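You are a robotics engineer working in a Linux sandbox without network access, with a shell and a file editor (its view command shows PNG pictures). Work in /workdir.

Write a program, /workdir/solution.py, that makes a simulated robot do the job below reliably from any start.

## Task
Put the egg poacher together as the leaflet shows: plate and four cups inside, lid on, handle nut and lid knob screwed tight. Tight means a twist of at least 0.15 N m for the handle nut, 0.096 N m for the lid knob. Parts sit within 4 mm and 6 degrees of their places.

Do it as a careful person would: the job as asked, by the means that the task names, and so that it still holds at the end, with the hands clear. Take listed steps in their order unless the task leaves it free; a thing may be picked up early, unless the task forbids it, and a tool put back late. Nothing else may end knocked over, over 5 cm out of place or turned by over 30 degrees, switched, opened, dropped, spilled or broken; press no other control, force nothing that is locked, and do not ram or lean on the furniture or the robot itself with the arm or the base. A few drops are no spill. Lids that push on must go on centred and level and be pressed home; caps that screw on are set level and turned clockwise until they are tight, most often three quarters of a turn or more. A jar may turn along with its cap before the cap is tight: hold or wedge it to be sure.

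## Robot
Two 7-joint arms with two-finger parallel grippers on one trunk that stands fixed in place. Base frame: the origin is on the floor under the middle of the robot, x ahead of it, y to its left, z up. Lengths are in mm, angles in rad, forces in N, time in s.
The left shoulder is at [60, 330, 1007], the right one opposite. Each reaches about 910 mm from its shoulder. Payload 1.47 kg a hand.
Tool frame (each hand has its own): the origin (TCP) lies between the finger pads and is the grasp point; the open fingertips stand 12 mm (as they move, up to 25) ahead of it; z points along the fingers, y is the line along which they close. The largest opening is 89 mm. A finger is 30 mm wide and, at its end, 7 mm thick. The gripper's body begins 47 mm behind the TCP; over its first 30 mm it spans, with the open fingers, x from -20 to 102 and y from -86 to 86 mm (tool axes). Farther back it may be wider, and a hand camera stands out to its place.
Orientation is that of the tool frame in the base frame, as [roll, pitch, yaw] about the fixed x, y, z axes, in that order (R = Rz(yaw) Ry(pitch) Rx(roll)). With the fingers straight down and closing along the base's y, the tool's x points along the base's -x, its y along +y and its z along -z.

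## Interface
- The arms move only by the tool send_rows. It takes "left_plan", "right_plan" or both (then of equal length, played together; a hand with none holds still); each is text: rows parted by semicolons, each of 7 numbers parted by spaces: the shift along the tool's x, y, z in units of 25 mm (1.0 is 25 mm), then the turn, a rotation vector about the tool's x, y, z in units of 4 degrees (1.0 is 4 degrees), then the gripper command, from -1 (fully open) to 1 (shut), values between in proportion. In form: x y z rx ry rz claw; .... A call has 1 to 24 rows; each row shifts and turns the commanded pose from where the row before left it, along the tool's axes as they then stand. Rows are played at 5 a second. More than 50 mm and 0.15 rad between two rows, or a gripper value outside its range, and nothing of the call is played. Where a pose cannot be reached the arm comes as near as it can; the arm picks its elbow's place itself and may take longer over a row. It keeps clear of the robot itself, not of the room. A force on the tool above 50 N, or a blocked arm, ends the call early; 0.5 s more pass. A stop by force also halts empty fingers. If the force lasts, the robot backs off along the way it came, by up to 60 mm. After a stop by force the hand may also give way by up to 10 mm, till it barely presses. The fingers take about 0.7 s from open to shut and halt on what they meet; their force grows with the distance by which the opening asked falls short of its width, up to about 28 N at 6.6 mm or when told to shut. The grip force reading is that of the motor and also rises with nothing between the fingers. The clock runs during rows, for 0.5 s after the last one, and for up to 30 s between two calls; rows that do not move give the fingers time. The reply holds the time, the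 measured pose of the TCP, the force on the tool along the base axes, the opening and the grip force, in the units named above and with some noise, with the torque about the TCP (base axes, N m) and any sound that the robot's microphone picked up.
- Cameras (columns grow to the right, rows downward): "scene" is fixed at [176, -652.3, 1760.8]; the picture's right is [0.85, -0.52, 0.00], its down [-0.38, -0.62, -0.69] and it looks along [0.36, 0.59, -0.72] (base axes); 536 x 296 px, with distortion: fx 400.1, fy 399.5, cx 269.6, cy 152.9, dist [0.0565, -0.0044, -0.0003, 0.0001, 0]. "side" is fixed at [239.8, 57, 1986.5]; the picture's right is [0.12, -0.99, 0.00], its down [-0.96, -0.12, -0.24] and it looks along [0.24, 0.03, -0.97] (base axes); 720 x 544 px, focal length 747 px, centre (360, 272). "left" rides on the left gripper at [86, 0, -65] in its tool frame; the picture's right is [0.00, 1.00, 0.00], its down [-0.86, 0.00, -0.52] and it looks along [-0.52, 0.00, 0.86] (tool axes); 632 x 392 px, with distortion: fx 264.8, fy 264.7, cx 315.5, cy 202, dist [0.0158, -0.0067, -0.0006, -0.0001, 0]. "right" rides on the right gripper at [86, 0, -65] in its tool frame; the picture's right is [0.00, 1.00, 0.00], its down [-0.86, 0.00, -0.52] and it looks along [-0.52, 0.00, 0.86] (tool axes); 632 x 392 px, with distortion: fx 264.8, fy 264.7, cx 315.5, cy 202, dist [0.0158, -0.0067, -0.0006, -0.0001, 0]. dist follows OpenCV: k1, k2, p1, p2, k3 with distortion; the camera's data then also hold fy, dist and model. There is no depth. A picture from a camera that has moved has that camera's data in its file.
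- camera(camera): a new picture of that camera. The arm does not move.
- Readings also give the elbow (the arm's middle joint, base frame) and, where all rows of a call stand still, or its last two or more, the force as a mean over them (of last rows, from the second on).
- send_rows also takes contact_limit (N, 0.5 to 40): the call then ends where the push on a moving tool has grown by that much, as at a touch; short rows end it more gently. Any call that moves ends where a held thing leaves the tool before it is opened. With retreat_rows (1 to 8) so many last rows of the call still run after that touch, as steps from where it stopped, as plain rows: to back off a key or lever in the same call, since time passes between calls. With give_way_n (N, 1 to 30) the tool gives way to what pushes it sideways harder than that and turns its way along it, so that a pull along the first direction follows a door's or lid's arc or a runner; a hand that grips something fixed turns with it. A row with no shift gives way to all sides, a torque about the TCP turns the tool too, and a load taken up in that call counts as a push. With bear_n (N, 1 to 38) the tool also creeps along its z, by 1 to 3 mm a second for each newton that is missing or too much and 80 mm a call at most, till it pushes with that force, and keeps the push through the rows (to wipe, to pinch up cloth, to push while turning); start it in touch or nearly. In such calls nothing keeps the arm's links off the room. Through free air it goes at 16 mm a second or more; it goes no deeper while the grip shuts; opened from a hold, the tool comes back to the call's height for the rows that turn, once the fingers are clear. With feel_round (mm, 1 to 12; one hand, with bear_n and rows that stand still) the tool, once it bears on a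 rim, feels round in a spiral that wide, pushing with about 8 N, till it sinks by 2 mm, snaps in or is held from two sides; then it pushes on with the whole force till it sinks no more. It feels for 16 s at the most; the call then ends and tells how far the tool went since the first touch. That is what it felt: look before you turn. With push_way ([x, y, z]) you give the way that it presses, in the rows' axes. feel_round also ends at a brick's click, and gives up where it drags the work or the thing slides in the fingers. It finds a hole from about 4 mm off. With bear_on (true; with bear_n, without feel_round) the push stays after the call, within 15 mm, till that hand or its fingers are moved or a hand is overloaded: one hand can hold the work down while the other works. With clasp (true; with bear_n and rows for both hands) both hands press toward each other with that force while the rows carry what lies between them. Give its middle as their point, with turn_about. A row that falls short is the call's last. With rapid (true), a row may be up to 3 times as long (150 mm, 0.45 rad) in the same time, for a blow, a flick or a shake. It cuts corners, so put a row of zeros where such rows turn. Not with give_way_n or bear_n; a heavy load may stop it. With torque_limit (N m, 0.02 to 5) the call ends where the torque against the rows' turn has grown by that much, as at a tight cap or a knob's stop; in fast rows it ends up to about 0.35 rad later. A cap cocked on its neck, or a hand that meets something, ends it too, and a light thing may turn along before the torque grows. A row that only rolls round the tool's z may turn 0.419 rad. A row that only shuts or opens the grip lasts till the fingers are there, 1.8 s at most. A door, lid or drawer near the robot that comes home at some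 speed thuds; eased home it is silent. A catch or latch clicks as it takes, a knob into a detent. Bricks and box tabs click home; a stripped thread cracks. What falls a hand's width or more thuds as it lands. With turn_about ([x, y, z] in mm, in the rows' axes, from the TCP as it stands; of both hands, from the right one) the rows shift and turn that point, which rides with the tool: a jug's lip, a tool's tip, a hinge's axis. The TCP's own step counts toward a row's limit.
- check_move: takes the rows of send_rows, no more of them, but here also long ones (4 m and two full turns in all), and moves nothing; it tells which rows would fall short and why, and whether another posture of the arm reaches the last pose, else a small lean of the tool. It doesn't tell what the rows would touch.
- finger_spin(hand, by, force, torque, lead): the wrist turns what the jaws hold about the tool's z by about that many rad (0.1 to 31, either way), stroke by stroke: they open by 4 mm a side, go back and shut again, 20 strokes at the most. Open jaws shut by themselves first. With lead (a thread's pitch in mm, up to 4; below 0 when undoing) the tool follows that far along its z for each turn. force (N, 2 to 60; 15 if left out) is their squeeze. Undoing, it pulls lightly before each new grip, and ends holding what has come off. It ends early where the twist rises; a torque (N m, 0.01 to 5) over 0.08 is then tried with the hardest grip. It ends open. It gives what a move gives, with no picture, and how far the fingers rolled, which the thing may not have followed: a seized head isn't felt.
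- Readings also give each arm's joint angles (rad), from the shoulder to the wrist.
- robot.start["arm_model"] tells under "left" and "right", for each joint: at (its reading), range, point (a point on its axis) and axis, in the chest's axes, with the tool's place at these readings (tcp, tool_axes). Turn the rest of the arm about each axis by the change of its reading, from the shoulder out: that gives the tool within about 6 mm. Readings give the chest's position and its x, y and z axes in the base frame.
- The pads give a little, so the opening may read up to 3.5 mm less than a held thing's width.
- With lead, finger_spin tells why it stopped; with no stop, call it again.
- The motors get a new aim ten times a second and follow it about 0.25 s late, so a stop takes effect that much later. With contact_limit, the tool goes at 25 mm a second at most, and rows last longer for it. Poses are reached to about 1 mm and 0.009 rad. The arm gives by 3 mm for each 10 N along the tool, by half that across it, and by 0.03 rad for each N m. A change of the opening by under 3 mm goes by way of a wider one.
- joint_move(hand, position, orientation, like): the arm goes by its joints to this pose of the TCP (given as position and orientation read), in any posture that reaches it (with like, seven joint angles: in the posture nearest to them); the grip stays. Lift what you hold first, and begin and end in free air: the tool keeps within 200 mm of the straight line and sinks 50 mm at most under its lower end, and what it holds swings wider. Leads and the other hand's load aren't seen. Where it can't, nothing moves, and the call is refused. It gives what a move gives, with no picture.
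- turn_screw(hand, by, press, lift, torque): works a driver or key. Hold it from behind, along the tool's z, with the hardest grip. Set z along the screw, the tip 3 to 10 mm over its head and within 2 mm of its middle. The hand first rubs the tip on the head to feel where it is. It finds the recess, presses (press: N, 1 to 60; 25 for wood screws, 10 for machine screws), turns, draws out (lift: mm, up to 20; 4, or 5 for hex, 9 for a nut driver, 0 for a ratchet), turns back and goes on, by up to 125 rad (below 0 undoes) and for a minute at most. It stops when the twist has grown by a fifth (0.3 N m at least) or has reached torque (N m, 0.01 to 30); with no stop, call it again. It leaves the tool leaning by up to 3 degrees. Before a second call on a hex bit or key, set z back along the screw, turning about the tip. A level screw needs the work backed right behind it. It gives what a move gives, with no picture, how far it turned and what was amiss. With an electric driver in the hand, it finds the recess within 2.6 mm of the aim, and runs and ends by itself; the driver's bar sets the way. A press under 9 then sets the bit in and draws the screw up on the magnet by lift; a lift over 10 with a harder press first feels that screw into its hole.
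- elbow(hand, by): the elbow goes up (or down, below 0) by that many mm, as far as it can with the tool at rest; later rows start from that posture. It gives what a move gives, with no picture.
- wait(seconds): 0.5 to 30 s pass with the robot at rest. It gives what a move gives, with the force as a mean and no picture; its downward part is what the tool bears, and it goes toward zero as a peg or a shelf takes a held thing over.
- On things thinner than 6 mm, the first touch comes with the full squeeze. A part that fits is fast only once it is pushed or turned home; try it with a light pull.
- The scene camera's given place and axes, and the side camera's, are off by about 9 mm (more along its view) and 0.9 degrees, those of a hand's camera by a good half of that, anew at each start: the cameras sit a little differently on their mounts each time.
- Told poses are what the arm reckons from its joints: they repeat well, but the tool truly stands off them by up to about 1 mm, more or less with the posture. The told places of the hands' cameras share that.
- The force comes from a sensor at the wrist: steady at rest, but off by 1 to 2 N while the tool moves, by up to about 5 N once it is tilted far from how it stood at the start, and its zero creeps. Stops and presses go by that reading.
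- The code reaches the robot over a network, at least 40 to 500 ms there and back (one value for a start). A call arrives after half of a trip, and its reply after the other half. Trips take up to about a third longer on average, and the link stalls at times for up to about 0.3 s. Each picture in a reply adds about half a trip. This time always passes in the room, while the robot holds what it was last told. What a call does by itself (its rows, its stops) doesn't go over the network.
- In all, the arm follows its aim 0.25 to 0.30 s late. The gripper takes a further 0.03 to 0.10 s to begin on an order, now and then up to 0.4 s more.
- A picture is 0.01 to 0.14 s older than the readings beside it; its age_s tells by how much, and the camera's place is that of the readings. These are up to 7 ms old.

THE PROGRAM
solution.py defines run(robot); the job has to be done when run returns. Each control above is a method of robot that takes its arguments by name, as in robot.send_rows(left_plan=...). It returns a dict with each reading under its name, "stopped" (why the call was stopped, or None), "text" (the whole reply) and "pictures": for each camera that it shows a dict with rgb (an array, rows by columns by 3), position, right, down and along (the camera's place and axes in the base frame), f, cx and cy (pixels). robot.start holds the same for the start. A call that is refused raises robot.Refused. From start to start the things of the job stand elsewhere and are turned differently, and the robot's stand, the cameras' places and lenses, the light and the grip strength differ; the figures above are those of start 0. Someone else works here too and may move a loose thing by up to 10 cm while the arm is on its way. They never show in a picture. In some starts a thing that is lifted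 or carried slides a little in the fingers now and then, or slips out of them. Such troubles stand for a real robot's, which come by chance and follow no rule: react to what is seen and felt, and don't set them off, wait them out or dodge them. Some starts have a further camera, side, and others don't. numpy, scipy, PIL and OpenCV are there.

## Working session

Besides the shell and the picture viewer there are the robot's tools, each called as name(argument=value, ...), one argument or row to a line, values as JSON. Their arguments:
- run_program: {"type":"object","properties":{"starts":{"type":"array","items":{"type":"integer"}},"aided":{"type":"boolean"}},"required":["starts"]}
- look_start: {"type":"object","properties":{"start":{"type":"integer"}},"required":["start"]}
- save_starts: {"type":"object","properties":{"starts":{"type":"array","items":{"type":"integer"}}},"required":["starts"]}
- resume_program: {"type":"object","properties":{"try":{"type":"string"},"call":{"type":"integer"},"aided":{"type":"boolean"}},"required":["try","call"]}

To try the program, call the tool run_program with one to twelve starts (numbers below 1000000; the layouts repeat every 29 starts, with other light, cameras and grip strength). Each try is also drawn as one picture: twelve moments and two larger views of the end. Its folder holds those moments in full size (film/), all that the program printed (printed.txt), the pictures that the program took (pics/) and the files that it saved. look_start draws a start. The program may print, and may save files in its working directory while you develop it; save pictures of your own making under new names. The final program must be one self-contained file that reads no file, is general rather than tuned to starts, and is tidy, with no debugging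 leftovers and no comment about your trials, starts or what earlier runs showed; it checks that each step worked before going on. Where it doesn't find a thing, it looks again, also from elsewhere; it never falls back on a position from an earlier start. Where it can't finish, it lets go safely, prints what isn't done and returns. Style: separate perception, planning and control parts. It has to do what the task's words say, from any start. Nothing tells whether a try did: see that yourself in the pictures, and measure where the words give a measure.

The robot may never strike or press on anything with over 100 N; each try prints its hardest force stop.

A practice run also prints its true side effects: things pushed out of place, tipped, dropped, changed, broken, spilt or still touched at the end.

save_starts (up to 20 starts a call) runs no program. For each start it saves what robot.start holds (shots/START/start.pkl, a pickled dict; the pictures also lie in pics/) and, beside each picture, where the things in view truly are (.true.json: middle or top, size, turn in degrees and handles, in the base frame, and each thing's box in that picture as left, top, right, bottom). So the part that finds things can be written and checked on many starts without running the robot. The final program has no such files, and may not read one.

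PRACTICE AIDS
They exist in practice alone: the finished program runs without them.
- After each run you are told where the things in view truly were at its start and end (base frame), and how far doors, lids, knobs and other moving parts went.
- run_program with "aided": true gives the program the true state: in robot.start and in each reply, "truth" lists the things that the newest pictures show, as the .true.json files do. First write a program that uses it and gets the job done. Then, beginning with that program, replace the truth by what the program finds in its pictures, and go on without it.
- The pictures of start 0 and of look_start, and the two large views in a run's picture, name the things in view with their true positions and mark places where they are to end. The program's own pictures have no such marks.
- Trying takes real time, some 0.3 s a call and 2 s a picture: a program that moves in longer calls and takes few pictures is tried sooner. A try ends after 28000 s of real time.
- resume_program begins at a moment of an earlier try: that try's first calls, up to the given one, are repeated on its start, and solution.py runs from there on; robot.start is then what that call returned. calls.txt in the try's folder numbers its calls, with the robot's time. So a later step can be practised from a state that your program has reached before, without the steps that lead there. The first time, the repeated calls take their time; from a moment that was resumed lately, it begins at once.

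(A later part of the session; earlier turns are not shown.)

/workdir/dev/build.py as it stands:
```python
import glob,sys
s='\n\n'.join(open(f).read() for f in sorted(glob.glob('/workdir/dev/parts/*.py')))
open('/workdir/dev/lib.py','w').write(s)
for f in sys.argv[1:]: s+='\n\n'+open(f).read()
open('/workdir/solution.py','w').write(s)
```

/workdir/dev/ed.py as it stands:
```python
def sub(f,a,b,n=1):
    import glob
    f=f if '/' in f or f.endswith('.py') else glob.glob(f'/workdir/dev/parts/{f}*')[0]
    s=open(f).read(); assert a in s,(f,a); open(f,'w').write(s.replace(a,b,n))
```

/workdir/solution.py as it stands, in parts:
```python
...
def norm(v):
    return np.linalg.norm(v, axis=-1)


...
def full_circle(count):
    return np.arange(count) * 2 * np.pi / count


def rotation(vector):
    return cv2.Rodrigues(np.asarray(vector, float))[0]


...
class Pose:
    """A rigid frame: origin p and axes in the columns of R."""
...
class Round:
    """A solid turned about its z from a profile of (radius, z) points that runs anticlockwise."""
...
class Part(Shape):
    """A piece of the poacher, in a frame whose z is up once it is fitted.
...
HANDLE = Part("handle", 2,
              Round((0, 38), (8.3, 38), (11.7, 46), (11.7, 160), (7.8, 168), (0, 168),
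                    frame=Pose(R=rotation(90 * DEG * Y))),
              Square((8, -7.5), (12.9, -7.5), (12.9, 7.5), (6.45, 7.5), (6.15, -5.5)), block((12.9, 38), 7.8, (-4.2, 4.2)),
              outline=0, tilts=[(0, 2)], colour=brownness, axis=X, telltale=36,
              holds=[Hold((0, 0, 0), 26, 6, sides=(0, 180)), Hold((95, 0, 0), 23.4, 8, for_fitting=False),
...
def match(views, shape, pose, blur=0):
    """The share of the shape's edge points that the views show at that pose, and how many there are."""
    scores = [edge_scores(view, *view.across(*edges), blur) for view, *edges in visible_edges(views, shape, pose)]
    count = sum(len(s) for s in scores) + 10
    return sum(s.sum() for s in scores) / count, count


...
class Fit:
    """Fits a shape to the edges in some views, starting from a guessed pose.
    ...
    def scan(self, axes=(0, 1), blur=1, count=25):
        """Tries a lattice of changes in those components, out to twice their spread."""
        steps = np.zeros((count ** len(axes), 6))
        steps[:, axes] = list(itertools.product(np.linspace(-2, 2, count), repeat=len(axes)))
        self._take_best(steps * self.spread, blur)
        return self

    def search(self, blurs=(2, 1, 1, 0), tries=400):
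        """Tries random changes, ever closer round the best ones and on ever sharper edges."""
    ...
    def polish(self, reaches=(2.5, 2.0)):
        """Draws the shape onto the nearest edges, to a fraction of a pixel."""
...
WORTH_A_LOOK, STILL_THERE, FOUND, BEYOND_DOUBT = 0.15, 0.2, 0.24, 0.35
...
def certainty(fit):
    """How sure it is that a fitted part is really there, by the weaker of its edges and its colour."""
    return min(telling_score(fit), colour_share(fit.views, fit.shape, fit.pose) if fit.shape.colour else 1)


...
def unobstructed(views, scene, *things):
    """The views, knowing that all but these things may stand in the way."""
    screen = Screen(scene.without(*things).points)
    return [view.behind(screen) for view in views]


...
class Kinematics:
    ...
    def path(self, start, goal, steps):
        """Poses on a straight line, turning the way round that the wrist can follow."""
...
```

```bash
cd /workdir/dev; python3 build.py; ./py unused.py; cp -r parts parts_030; cd ..; wc -l solution.py; awk 'length>130' solution.py | cut -c1-150; grep -n "#" solution.py | grep -v "# ====" ; grep -n "open(\|pickle\|truth\|print(" solution.py; sed -n 1,40p solution.py; python3 -m pyflakes solution.py 2>&1 | head
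```

```text
unused __matmul__
local _flanks normal
local _flanks start
local _flanks eye
2386 solution.py
LID = Part("lid", 3, Round((0, 0), (83, 0), (83, 7), (90.6, 7), (90.6, 9.7), (82.1, 9.9), (81, 8), (80, 10.3), (11, 25), (10.6, 39.3),
    eyes = [Fit(views, HANDLE.features, rough @ Pose(R=rotation(roll * X)), (3, 4, 4, 5, 1.5, 1.5), rough).scan((0, 1, 2), count=13)
        fit = Fit(unobstructed(views, scene, other, thing), other.part, other.pose, (7, 7, 0.2, 0.3, 0.3, 8)).scan().search().polish()
            snags = sum(norm(snag.p - tool.p) < 15 and min(snag.z @ tool.z, abs(snag.y @ tool.y)) > 0.95 for snag in self.scene.snags)
14:# Geometry (mm and rad, base frame unless stated)
127:# Models: solids, and the parts that are made of them
350:# Models: the hand
399:# Models: the leaflet's steps
462:# Perception: pictures, the board and the cameras' mounts
707:# Perception: fitting shapes to pictures
1011:# Perception: the scene, and keeping track of its things
1258:# Planning: the arms' reach
1343:# Planning: grips, transfers, viewpoints and routes
1705:# Control: the arms
1835:# Control: travelling and looking
2031:# Control: handling the parts
2180:# The job
2218:                print(f"Trying again: {trouble}.")
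2378:        print(f"Nothing was fitted: {trouble}.")
2384:        print(f"Not fitted: {', '.join(undone)}; {trouble}.")
"""Assembles the egg poacher as its leaflet shows, with two arms and their hand cameras."""
import contextlib
import copy
import itertools
from dataclasses import dataclass
from functools import cache, cached_property

import cv2
import numpy as np
from scipy.spatial import cKDTree
from scipy.spatial.transform import Rotation

# ======================================================================================
# Geometry (mm and rad, base frame unless stated)
# ======================================================================================

X, Y, Z = np.eye(3)
DEG = np.pi / 180
SIDES = ("left", "right")


def norm(v):
    return np.linalg.norm(v, axis=-1)


def unit(v):
    v = np.asarray(v, float)
    return v / np.maximum(norm(v), 1e-12)[..., None]


def wrap(angle, period=2 * np.pi):
    return (angle + period / 2) % period - period / 2


def azimuth(v):
    return np.arctan2(v[..., 1], v[..., 0])


def towards(angle):
    """Level unit vector(s) with that azimuth."""
python3.13: No module named pyflakes
```

```bash
cd /workdir/dev; cat > /tmp/e.py <<'E'
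import sys; sys.path.insert(0,'/workdir/dev')
from ed import sub
sub('05','''LID = Part("lid", 3, Round((0, 0), (83, 0), (83, 7), (90.6, 7), (90.6, 9.7), (82.1, 9.9), (81, 8), (80, 10.3), (11, 25), (10.6, 39.3),
                           (3, 39.3), (3, 52), (0, 52)),''','''LID = Part("lid", 3, Round((0, 0), (83, 0), (83, 7), (90.6, 7), (90.6, 9.7), (82.1, 9.9), (81, 8), (80, 10.3), (11, 25),
                           (10.6, 39.3), (3, 39.3), (3, 52), (0, 52)),''')
sub('12','''    eyes = [Fit(views, HANDLE.features, rough @ Pose(R=rotation(roll * X)), (3, 4, 4, 5, 1.5, 1.5), rough).scan((0, 1, 2), count=13)
            for roll in full_circle(12) / 2]
''','''    rolled = [rough @ Pose(R=rotation(roll * X)) for roll in full_circle(12) / 2]
    eyes = [Fit(views, HANDLE.features, pose, (3, 4, 4, 5, 1.5, 1.5), rough).scan((0, 1, 2), count=13) for pose in rolled]
''')
sub('16','''        fit = Fit(unobstructed(views, scene, other, thing), other.part, other.pose, (7, 7, 0.2, 0.3, 0.3, 8)).scan().search().polish()
        if fit.count > 200 and certainty(fit) > max(BEYOND_DOUBT, 1.5 * match(fit.views, other.part, other.pose)[0]):
''','''        clear = unobstructed(views, scene, other, thing)
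        fit = Fit(clear, other.part, other.pose, (7, 7, 0.2, 0.3, 0.3, 8)).scan().search().polish()
        if fit.count > 200 and certainty(fit) > max(BEYOND_DOUBT, 1.5 * match(clear, other.part, other.pose)[0]):
''')
sub('22','''            snags = sum(norm(snag.p - tool.p) < 15 and min(snag.z @ tool.z, abs(snag.y @ tool.y)) > 0.95 for snag in self.scene.snags)
''','''            snags = sum(norm(snag.p - tool.p) < 15 and min(snag.z @ tool.z, abs(snag.y @ tool.y)) > 0.95
                        for snag in self.scene.snags)
''')
E
python3 /tmp/e.py; python3 build.py; ./py unused.py; grep -n -A12 "def _flanks" ../solution.py | head -40; md5sum ../solution.py; cp ../solution.py final_031.py; rm -r parts_030; cp -r parts parts_030
```

```text
unused __matmul__
local _flanks eye
local _flanks normal
local _flanks start
150:    def _flanks(self, start, normal, eye):
151-        """Directions from the axis (per unit of radius) in which a band of the surface shows an edge."""
152-        cosine = (normal @ start - normal[1] * eye[2]) / (normal[0] * np.hypot(*eye[:2]) + 1e-9)
153-        return towards(azimuth(eye) + np.arccos(cosine) * np.array([1, -1])) if abs(cosine) < 1 else []
154-
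155-    def moved(self, motion):
156-        twin = copy.copy(self)
157-        twin.frame = motion @ self.frame
158-        return twin
159-
160-    def contains(self, points):
161-        local = self.frame.inverse() @ points
162-        rows = np.clip((local[..., 2] - self.low[1]) / self.CELL + 0.5, 0, self.section.shape[0] - 1)
--
208:    def _flanks(self, start, normal, eye):
209-        return self.corners
210-
211-
212-def block(x, half_width, z):
213-    """A box over the spans x and z, centred on y = 0."""
214-    half = (x[1] - x[0]) / 2
215-    return Square((0, z[0]), (half, z[0]), (half, z[1]), (0, z[1]),
216-                  frame=Pose((x[0] + half, 0, 0)), aspect=half_width / half)
217-
218-
219-class Hole(Round):
220-    """The upper rim of an upright hole."""
6f48b4bcf88dbfc0e2249cbc62d3ff88  ../solution.py
```

run_program(
  starts=[300,301,302,303,304,305,306,307,308,309,310,311],
)

```text
start 300: the program ran to its end; ended at 1243 s after 537 calls; force stops 0; side effects: none; picture: runs/031_start300/film.png
truly, at the start (base frame, mm): pan handle middle [405.0, -206.0, 751.0], turned -77.0 degrees; cup plate middle [540.0, 98.0, 761.0], turned -90.0 degrees; egg cup middle [703.0, -270.0, 773.0], turned -70.0 degrees; egg cup middle [511.0, -367.0, 773.0], turned 112.0 degrees; egg cup middle [615.0, -518.0, 763.0], turned 5.0 degrees; egg cup middle [499.0, -462.0, 773.0], turned 74.0 degrees; poacher lid middle [626.0, 358.0, 775.0], turned 98.0 degrees; handle nut middle [419.0, -362.0, 747.0], turned -170.0 degrees; lid knob middle [458.0, 221.0, 765.0], turned 102.0 degrees; poacher pan middle [595.0, -121.0, 796.0], turned -90.0 degrees; blue prep board middle [595.0, -70.0, 751.0], turned -90.0 degrees
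truly, at the end (base frame, mm): pan handle middle [588.0, -300.0, 820.0], turned -92.0 degrees; cup plate middle [593.0, -95.0, 811.0], turned -91.0 degrees; egg cup middle [627.0, -130.0, 800.0], turned -136.0 degrees; egg cup middle [558.0, -129.0, 800.0], turned 134.0 degrees; egg cup middle [628.0, -61.0, 800.0], turned -45.0 degrees; egg cup middle [559.0, -59.0, 800.0], turned 44.0 degrees; poacher lid middle [593.0, -93.0, 844.0], turned 51.0 degrees; handle nut middle [589.0, -223.0, 835.0], turned -172.0 degrees; lid knob middle [593.0, -93.0, 873.0], turned 39.0 degrees; poacher pan middle [592.0, -121.0, 796.0], turned -91.0 degrees; blue prep board middle [595.0, -70.0, 751.0], turned -90.0 degrees

start 301: the program ran to its end; ended at 1107 s after 534 calls; force stops 0; side effects: none; picture: runs/031_start301/film.png
truly, at the start (base frame, mm): pan handle middle [453.0, -239.0, 752.0], turned -70.0 degrees; cup plate middle [534.0, 187.0, 761.0], turned 5.0 degrees; egg cup middle [835.0, -295.0, 763.0], turned -174.0 degrees; egg cup middle [743.0, -238.0, 773.0], turned -107.0 degrees; egg cup middle [655.0, -290.0, 773.0], turned -80.0 degrees; egg cup middle [628.0, -404.0, 773.0], turned 169.0 degrees; poacher lid middle [506.0, 384.0, 772.0], turned -91.0 degrees; handle nut middle [778.0, -364.0, 757.0], turned -121.0 degrees; lid knob middle [466.0, 6.0, 755.0], turned 158.0 degrees; poacher pan middle [645.0, -71.0, 796.0], turned -90.0 degrees
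truly, at the end (base frame, mm): pan handle middle [641.0, -251.0, 820.0], turned -91.0 degrees; cup plate middle [645.0, -45.0, 811.0], turned 0.0 degrees; egg cup middle [609.0, -79.0, 800.0], turned 133.0 degrees; egg cup middle [678.0, -81.0, 800.0], turned -135.0 degrees; egg cup middle [612.0, -10.0, 800.0], turned 44.0 degrees; egg cup middle [680.0, -11.0, 800.0], turned -46.0 degrees; poacher lid middle [646.0, -45.0, 844.0], turned 168.0 degrees; handle nut middle [643.0, -174.0, 835.0], turned 150.0 degrees; lid knob middle [646.0, -45.0, 873.0], turned 131.0 degrees; poacher pan middle [644.0, -72.0, 796.0], turned -91.0 degrees

start 302: the program ran to its end; ended at 1232 s after 532 calls; force stops 0; side effects: none; picture: runs/031_start302/film.png
truly, at the start (base frame, mm): pan handle middle [550.0, -357.0, 770.0], turned -90.0 degrees; cup plate middle [465.0, 301.0, 759.0], turned -161.0 degrees; egg cup middle [753.0, -270.0, 773.0], turned -70.0 degrees; egg cup middle [452.0, -334.0, 763.0], turned -152.0 degrees; egg cup middle [634.0, -334.0, 773.0], turned -175.0 degrees; egg cup middle [753.0, -378.0, 773.0], turned 165.0 degrees; poacher lid middle [699.0, 252.0, 776.0], turned -90.0 degrees; handle nut middle [506.0, -53.0, 757.0], turned -91.0 degrees; lid knob middle [781.0, 67.0, 765.0], turned 25.0 degrees; poacher pan middle [645.0, -121.0, 796.0], turned -90.0 degrees; blue prep board middle [645.0, -70.0, 751.0], turned -90.0 degrees
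truly, at the end (base frame, mm): pan handle middle [643.0, -300.0, 820.0], turned -90.0 degrees; cup plate middle [645.0, -94.0, 811.0], turned -180.0 degrees; egg cup middle [680.0, -128.0, 800.0], turned -135.0 degrees; egg cup middle [679.0, -59.0, 800.0], turned -43.0 degrees; egg cup middle [611.0, -59.0, 800.0], turned 45.0 degrees; egg cup middle [610.0, -128.0, 800.0], turned 135.0 degrees; poacher lid middle [646.0, -94.0, 844.0], turned -146.0 degrees; handle nut middle [644.0, -223.0, 835.0], turned -151.0 degrees; lid knob middle [646.0, -94.0, 873.0], turned -28.0 degrees; poacher pan middle [644.0, -121.0, 796.0], turned -90.0 degrees; blue prep board middle [645.0, -70.0, 751.0], turned -90.0 degrees

start 303: the program ran to its end; ended at 1229 s after 593 calls; force stops 0; side effects: none; picture: runs/031_start303/film.png
truly, at the start (base frame, mm): pan handle middle [500.0, -297.0, 751.0], turned 94.0 degrees; cup plate middle [640.0, 198.0, 761.0], turned -90.0 degrees; egg cup middle [657.0, -354.0, 773.0], turned 97.0 degrees; egg cup middle [902.0, -256.0, 763.0], turned -153.0 degrees; egg cup middle [705.0, -240.0, 773.0], turned -80.0 degrees; egg cup middle [769.0, -409.0, 768.0], turned 2.0 degrees; poacher lid middle [727.0, 406.0, 776.0], turned -1.0 degrees; handle nut middle [519.0, -41.0, 747.0], turned 155.0 degrees; lid knob middle [559.0, 438.0, 765.0], turned -4.0 degrees
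truly, at the end (base frame, mm): pan handle middle [649.0, -201.0, 820.0], turned -92.0 degrees; cup plate middle [656.0, 5.0, 811.0], turned -91.0 degrees; egg cup middle [620.0, -29.0, 800.0], turned 133.0 degrees; egg cup middle [692.0, 38.0, 800.0], turned -46.0 degrees; egg cup middle [690.0, -30.0, 800.0], turned -136.0 degrees; egg cup middle [623.0, 40.0, 800.0], turned 43.0 degrees; poacher lid middle [656.0, 4.0, 844.0], turned -64.0 degrees; handle nut middle [652.0, -123.0, 835.0], turned 123.0 degrees; lid knob middle [656.0, 4.0, 873.0], turned -66.0 degrees; poacher pan middle [654.0, -22.0, 796.0], turned -91.0 degrees

start 304: the program ran to its end; ended at 1451 s after 637 calls; force stops 0; side effects: none; picture: runs/031_start304/film.png
truly, at the start (base frame, mm): pan handle middle [536.0, -256.0, 760.0], turned -154.0 degrees; cup plate middle [640.0, 248.0, 761.0], turned -90.0 degrees; egg cup middle [764.0, -151.0, 773.0], turned -9.0 degrees; egg cup middle [867.0, -255.0, 767.0], turned 56.0 degrees; egg cup middle [673.0, -185.0, 773.0], turned 159.0 degrees; egg cup middle [721.0, -361.0, 763.0], turned -4.0 degrees; poacher lid middle [587.0, 516.0, 772.0], turned -91.0 degrees; handle nut middle [552.0, -97.0, 757.0], turned 41.0 degrees; lid knob middle [507.0, 370.0, 755.0], turned 165.0 degrees; poacher pan middle [695.0, 29.0, 796.0], turned -90.0 degrees; blue prep board middle [695.0, 80.0, 751.0], turned -90.0 degrees
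truly, at the end (base frame, mm): pan handle middle [671.0, -150.0, 820.0], turned -92.0 degrees; cup plate middle [676.0, 55.0, 811.0], turned -92.0 degrees; egg cup middle [640.0, 21.0, 800.0], turned 132.0 degrees; egg cup middle [643.0, 90.0, 800.0], turned 42.0 degrees; egg cup middle [711.0, 20.0, 800.0], turned -136.0 degrees; egg cup middle [712.0, 88.0, 800.0], turned -47.0 degrees; poacher lid middle [676.0, 54.0, 844.0], turned -17.0 degrees; handle nut middle [673.0, -73.0, 835.0], turned 1.0 degrees; lid knob middle [676.0, 54.0, 873.0], turned -107.0 degrees; poacher pan middle [675.0, 29.0, 796.0], turned -91.0 degrees; blue prep board middle [695.0, 80.0, 751.0], turned -90.0 degrees
Trying again: the lid knob is not where it was.

start 305: the program ran to its end; ended at 1111 s after 535 calls; force stops 0; side effects: none; picture: runs/031_start305/film.png
truly, at the start (base frame, mm): pan handle middle [423.0, -295.0, 755.0], turned -111.0 degrees; cup plate middle [540.0, 198.0, 761.0], turned -90.0 degrees; egg cup middle [785.0, -298.0, 763.0], turned 122.0 degrees; egg cup middle [650.0, -270.0, 773.0], turned -91.0 degrees; egg cup middle [424.0, -111.0, 763.0], turned 3.0 degrees; egg cup middle [678.0, -405.0, 768.0], turned -27.0 degrees; poacher lid middle [649.0, 352.0, 776.0], turned -90.0 degrees; handle nut middle [402.0, 120.0, 747.0], turned -139.0 degrees; lid knob middle [397.0, 363.0, 755.0], turned -34.0 degrees; poacher pan middle [595.0, -21.0, 796.0], turned -90.0 degrees; blue prep board middle [595.0, 30.0, 751.0], turned -90.0 degrees
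truly, at the end (base frame, mm): pan handle middle [592.0, -200.0, 820.0], turned -91.0 degrees; cup plate middle [596.0, 4.0, 811.0], turned -91.0 degrees; egg cup middle [561.0, -30.0, 800.0], turned 135.0 degrees; egg cup middle [631.0, 39.0, 800.0], turned -45.0 degrees; egg cup middle [562.0, 38.0, 800.0], turned 43.0 degrees; egg cup middle [630.0, -32.0, 800.0], turned -135.0 degrees; poacher lid middle [596.0, 4.0, 844.0], turned -168.0 degrees; handle nut middle [594.0, -123.0, 835.0], turned 168.0 degrees; lid knob middle [596.0, 4.0, 873.0], turned -110.0 degrees; poacher pan middle [595.0, -22.0, 796.0], turned -91.0 degrees; blue prep board middle [595.0, 30.0, 751.0], turned -90.0 degrees
Trying again: the cup does not sit right.

start 306: the program ran to its end; ended at 1121 s after 537 calls; force stops 0; side effects: none; picture: runs/031_start306/film.png
truly, at the start (base frame, mm): pan handle middle [403.0, -315.0, 757.0], turned -24.0 degrees; cup plate middle [402.0, 101.0, 758.0], turned -2.0 degrees; egg cup middle [597.0, -296.0, 773.0], turned -20.0 degrees; egg cup middle [728.0, -410.0, 773.0], turned 99.0 degrees; egg cup middle [403.0, -146.0, 763.0], turned 67.0 degrees; egg cup middle [622.0, -519.0, 763.0], turned -14.0 degrees; poacher lid middle [643.0, 303.0, 776.0], turned 11.0 degrees; handle nut middle [687.0, -340.0, 757.0], turned 159.0 degrees; lid knob middle [628.0, 58.0, 765.0], turned 156.0 degrees; poacher pan middle [595.0, -121.0, 796.0], turned -90.0 degrees; blue prep board middle [595.0, -70.0, 751.0], turned -90.0 degrees
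truly, at the end (base frame, mm): pan handle middle [589.0, -300.0, 820.0], turned -91.0 degrees; cup plate middle [594.0, -95.0, 811.0], turned -1.0 degrees; egg cup middle [629.0, -60.0, 800.0], turned -45.0 degrees; egg cup middle [559.0, -129.0, 800.0], turned 135.0 degrees; egg cup middle [560.0, -60.0, 800.0], turned 45.0 degrees; egg cup middle [629.0, -129.0, 800.0], turned -135.0 degrees; poacher lid middle [593.0, -93.0, 844.0], turned -42.0 degrees; handle nut middle [591.0, -223.0, 835.0], turned 130.0 degrees; lid knob middle [593.0, -93.0, 873.0], turned 131.0 degrees; poacher pan middle [592.0, -121.0, 796.0], turned -91.0 degrees; blue prep board middle [595.0, -70.0, 751.0], turned -90.0 degrees

start 307: the program ran to its end; ended at 1131 s after 520 calls; force stops 0; side effects: none; picture: runs/031_start307/film.png
truly, at the start (base frame, mm): pan handle middle [474.0, -395.0, 762.0], turned 16.0 degrees; cup plate middle [540.0, 148.0, 761.0], turned -90.0 degrees; egg cup middle [721.0, -238.0, 773.0], turned 157.0 degrees; egg cup middle [766.0, -321.0, 763.0], turned 1.0 degrees; egg cup middle [458.0, -243.0, 773.0], turned -122.0 degrees; egg cup middle [670.0, -421.0, 773.0], turned 54.0 degrees; poacher lid middle [649.0, 302.0, 776.0], turned -90.0 degrees; handle nut middle [537.0, -314.0, 757.0], turned 62.0 degrees; lid knob middle [399.0, 270.0, 755.0], turned -130.0 degrees; poacher pan middle [595.0, -71.0, 796.0], turned -90.0 degrees; blue prep board middle [595.0, -20.0, 751.0], turned -90.0 degrees
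truly, at the end (base frame, mm): pan handle middle [597.0, -251.0, 820.0], turned -90.0 degrees; cup plate middle [596.0, -47.0, 811.0], turned -89.0 degrees; egg cup middle [561.0, -12.0, 800.0], turned 46.0 degrees; egg cup middle [562.0, -82.0, 800.0], turned 136.0 degrees; egg cup middle [630.0, -11.0, 800.0], turned -43.0 degrees; egg cup middle [632.0, -80.0, 800.0], turned -132.0 degrees; poacher lid middle [597.0, -46.0, 844.0], turned -145.0 degrees; handle nut middle [596.0, -174.0, 835.0], turned 34.0 degrees; lid knob middle [597.0, -46.0, 873.0], turned 175.0 degrees; poacher pan middle [596.0, -72.0, 796.0], turned -90.0 degrees; blue prep board middle [595.0, -20.0, 751.0], turned -90.0 degrees
Trying again: the plate slipped out of the fingers.

start 308: the program ran to its end; ended at 1373 s after 616 calls; force stops 0; side effects: none; picture: runs/031_start308/film.png
truly, at the start (base frame, mm): pan handle middle [516.0, -344.0, 751.0], turned 85.0 degrees; cup plate middle [640.0, 198.0, 761.0], turned -90.0 degrees; egg cup middle [715.0, -240.0, 773.0], turned -87.0 degrees; egg cup middle [703.0, -420.0, 763.0], turned -69.0 degrees; egg cup middle [497.0, -62.0, 763.0], turned -137.0 degrees; egg cup middle [895.0, -281.0, 763.0], turned -35.0 degrees; poacher lid middle [749.0, 352.0, 776.0], turned -90.0 degrees; handle nut middle [554.0, -205.0, 757.0], turned -62.0 degrees; lid knob middle [577.0, 525.0, 755.0], turned 16.0 degrees; poacher pan middle [695.0, -21.0, 796.0], turned -90.0 degrees; blue prep board middle [695.0, 30.0, 751.0], turned -90.0 degrees
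truly, at the end (base frame, mm): pan handle middle [644.0, -201.0, 820.0], turned -93.0 degrees; cup plate middle [654.0, 4.0, 811.0], turned -93.0 degrees; egg cup middle [687.0, -33.0, 800.0], turned -137.0 degrees; egg cup middle [618.0, -29.0, 800.0], turned 133.0 degrees; egg cup middle [690.0, 37.0, 800.0], turned -47.0 degrees; egg cup middle [621.0, 41.0, 800.0], turned 42.0 degrees; poacher lid middle [655.0, 5.0, 844.0], turned -147.0 degrees; handle nut middle [648.0, -124.0, 835.0], turned -89.0 degrees; lid knob middle [655.0, 5.0, 873.0], turned -103.0 degrees; poacher pan middle [652.0, -22.0, 796.0], turned -92.0 degrees; blue prep board middle [695.0, 30.0, 751.0], turned -90.0 degrees

start 309: the program ran to its end; ended at 1498 s after 660 calls; force stops 0; side effects: none; picture: runs/031_start309/film.png
truly, at the start (base frame, mm): pan handle middle [399.0, -188.0, 753.0], turned -105.0 degrees; cup plate middle [540.0, 248.0, 761.0], turned -90.0 degrees; egg cup middle [518.0, -202.0, 773.0], turned 3.0 degrees; egg cup middle [775.0, -242.0, 763.0], turned 13.0 degrees; egg cup middle [638.0, -215.0, 773.0], turned 26.0 degrees; egg cup middle [521.0, -314.0, 773.0], turned -142.0 degrees; poacher lid middle [594.0, 499.0, 776.0], turned -6.0 degrees; handle nut middle [405.0, 214.0, 747.0], turned -170.0 degrees; lid knob middle [455.0, 482.0, 765.0], turned -34.0 degrees; poacher pan middle [595.0, 29.0, 796.0], turned -90.0 degrees; blue prep board middle [595.0, 80.0, 751.0], turned -90.0 degrees
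truly, at the end (base frame, mm): pan handle middle [595.0, -150.0, 820.0], turned -90.0 degrees; cup plate middle [596.0, 56.0, 811.0], turned -90.0 degrees; egg cup middle [562.0, 21.0, 800.0], turned 135.0 degrees; egg cup middle [631.0, 22.0, 800.0], turned -134.0 degrees; egg cup middle [630.0, 92.0, 800.0], turned -45.0 degrees; egg cup middle [561.0, 92.0, 800.0], turned 46.0 degrees; poacher lid middle [597.0, 55.0, 844.0], turned -90.0 degrees; handle nut middle [595.0, -73.0, 835.0], turned 136.0 degrees; lid knob middle [597.0, 55.0, 873.0], turned -119.0 degrees; poacher pan middle [595.0, 29.0, 796.0], turned -90.0 degrees; blue prep board middle [595.0, 80.0, 751.0], turned -90.0 degrees
Trying again: the handle slipped out of the fingers.

start 310: the program ran to its end; ended at 1197 s after 602 calls; force stops 0; side effects: none; picture: runs/031_start310/film.png
truly, at the start (base frame, mm): pan handle middle [597.0, -322.0, 762.0], turned -119.0 degrees; cup plate middle [456.0, 206.0, 758.0], turned 175.0 degrees; egg cup middle [816.0, -234.0, 763.0], turned -144.0 degrees; egg cup middle [758.0, -366.0, 773.0], turned -80.0 degrees; egg cup middle [457.0, -1.0, 765.0], turned 97.0 degrees; egg cup middle [460.0, -87.0, 763.0], turned 124.0 degrees; poacher lid middle [699.0, 352.0, 776.0], turned -90.0 degrees; handle nut middle [779.0, -158.0, 757.0], turned -60.0 degrees; lid knob middle [502.0, 359.0, 765.0], turned 167.0 degrees; poacher pan middle [645.0, -21.0, 796.0], turned -90.0 degrees; blue prep board middle [645.0, 30.0, 751.0], turned -90.0 degrees
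truly, at the end (base frame, mm): pan handle middle [642.0, -199.0, 820.0], turned -91.0 degrees; cup plate middle [646.0, 6.0, 811.0], turned 179.0 degrees; egg cup middle [681.0, 40.0, 800.0], turned -46.0 degrees; egg cup middle [681.0, -29.0, 800.0], turned -136.0 degrees; egg cup middle [610.0, -28.0, 800.0], turned 134.0 degrees; egg cup middle [612.0, 41.0, 800.0], turned 45.0 degrees; poacher lid middle [647.0, 6.0, 844.0], turned -162.0 degrees; handle nut middle [643.0, -122.0, 835.0], turned -87.0 degrees; lid knob middle [647.0, 6.0, 873.0], turned 93.0 degrees; poacher pan middle [644.0, -20.0, 796.0], turned -91.0 degrees; blue prep board middle [645.0, 30.0, 751.0], turned -90.0 degrees

start 311: the program ran to its end; ended at 1258 s after 603 calls; force stops 0; side effects: none; picture: runs/031_start311/film.png
truly, at the start (base frame, mm): pan handle middle [386.0, -333.0, 751.0], turned 102.0 degrees; cup plate middle [540.0, 98.0, 761.0], turned -90.0 degrees; egg cup middle [513.0, -459.0, 773.0], turned 110.0 degrees; egg cup middle [722.0, -380.0, 773.0], turned 62.0 degrees; egg cup middle [625.0, -400.0, 773.0], turned 169.0 degrees; egg cup middle [616.0, -512.0, 763.0], turned 41.0 degrees; poacher lid middle [629.0, 343.0, 776.0], turned 90.0 degrees; handle nut middle [504.0, -337.0, 757.0], turned 18.0 degrees; lid knob middle [410.0, 246.0, 755.0], turned 130.0 degrees; poacher pan middle [595.0, -121.0, 796.0], turned -90.0 degrees; blue prep board middle [595.0, -70.0, 751.0], turned -90.0 degrees
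truly, at the end (base frame, mm): pan handle middle [594.0, -300.0, 820.0], turned -90.0 degrees; cup plate middle [595.0, -95.0, 811.0], turned -90.0 degrees; egg cup middle [560.0, -130.0, 800.0], turned 135.0 degrees; egg cup middle [561.0, -61.0, 800.0], turned 45.0 degrees; egg cup middle [630.0, -60.0, 800.0], turned -45.0 degrees; egg cup middle [630.0, -130.0, 800.0], turned -135.0 degrees; poacher lid middle [596.0, -94.0, 844.0], turned 38.0 degrees; handle nut middle [594.0, -223.0, 835.0], turned -13.0 degrees; lid knob middle [596.0, -94.0, 873.0], turned 79.0 degrees; poacher pan middle [594.0, -121.0, 796.0], turned -90.0 degrees; blue prep board middle [595.0, -70.0, 751.0], turned -90.0 degrees
```

```bash
cd /workdir/runs; grep -h "strokes" 030_start*/log.txt | sed 's/.*strokes//' | awk '{s=""; for(i=(NF>6?NF-5:1);i<=NF;i++) s=s" "$i; print s}' | paste - - ; cat 031_start3*/printed.txt; cmp ../solution.py 031_start300/solution.py && echo same
```

```text
 22@17 12@19 7@19 -8@19 23@23 26@28	 1@-33 5@-23 12@-13 16@-4 27@1 25@1
 24@25 13@26 7@26 -4@26 16@26 25@26	 1@-31 7@-21 12@-11 17@-2 19@0 23@0
 20@22 38@29 18@29	 -1@-37 1@-27 7@-17 14@-8 24@0 28@0
 23@19 37@27 26@30	 2@-33 6@-23 12@-14 18@-4 28@0 32@0
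 9@15 28@24 27@30 18@30	 1@-38 1@-28 9@-18 17@-8 23@0 21@0
 -4@11 12@15 23@24 32@29 18@29	 3@-33 6@-23 12@-14 17@-4 28@1 26@1
 11@22 4@22 -6@22 25@22 -10@23 22@22	 1@-38 1@-28 8@-18 13@-8 18@1 21@1
 20@21 -6@22 0@22 17@21 32@26 18@26	 2@-38 3@-28 9@-18 14@-8 22@0 21@0
 19@17 25@25 26@26	 2@-35 5@-25 12@-15 18@-6 18@0 29@0
 -3@5 6@7 18@16 32@24 19@26	 3@-42 1@-32 7@-22 13@-12 18@-2 24@0
 17@15 6@15 1@15 19@16 26@23 21@24	 1@-38 1@-28 6@-18 14@-9 22@1 18@0
 17@26 12@26 -5@26 4@26 18@26 20@26	 0@-31 5@-21 13@-12 18@-2 23@0 24@0
Trying again: the lid knob is not where it was.
Trying again: the cup does not sit right.
Trying again: the plate slipped out of the fingers.
Trying again: the handle slipped out of the fingers.
same
```

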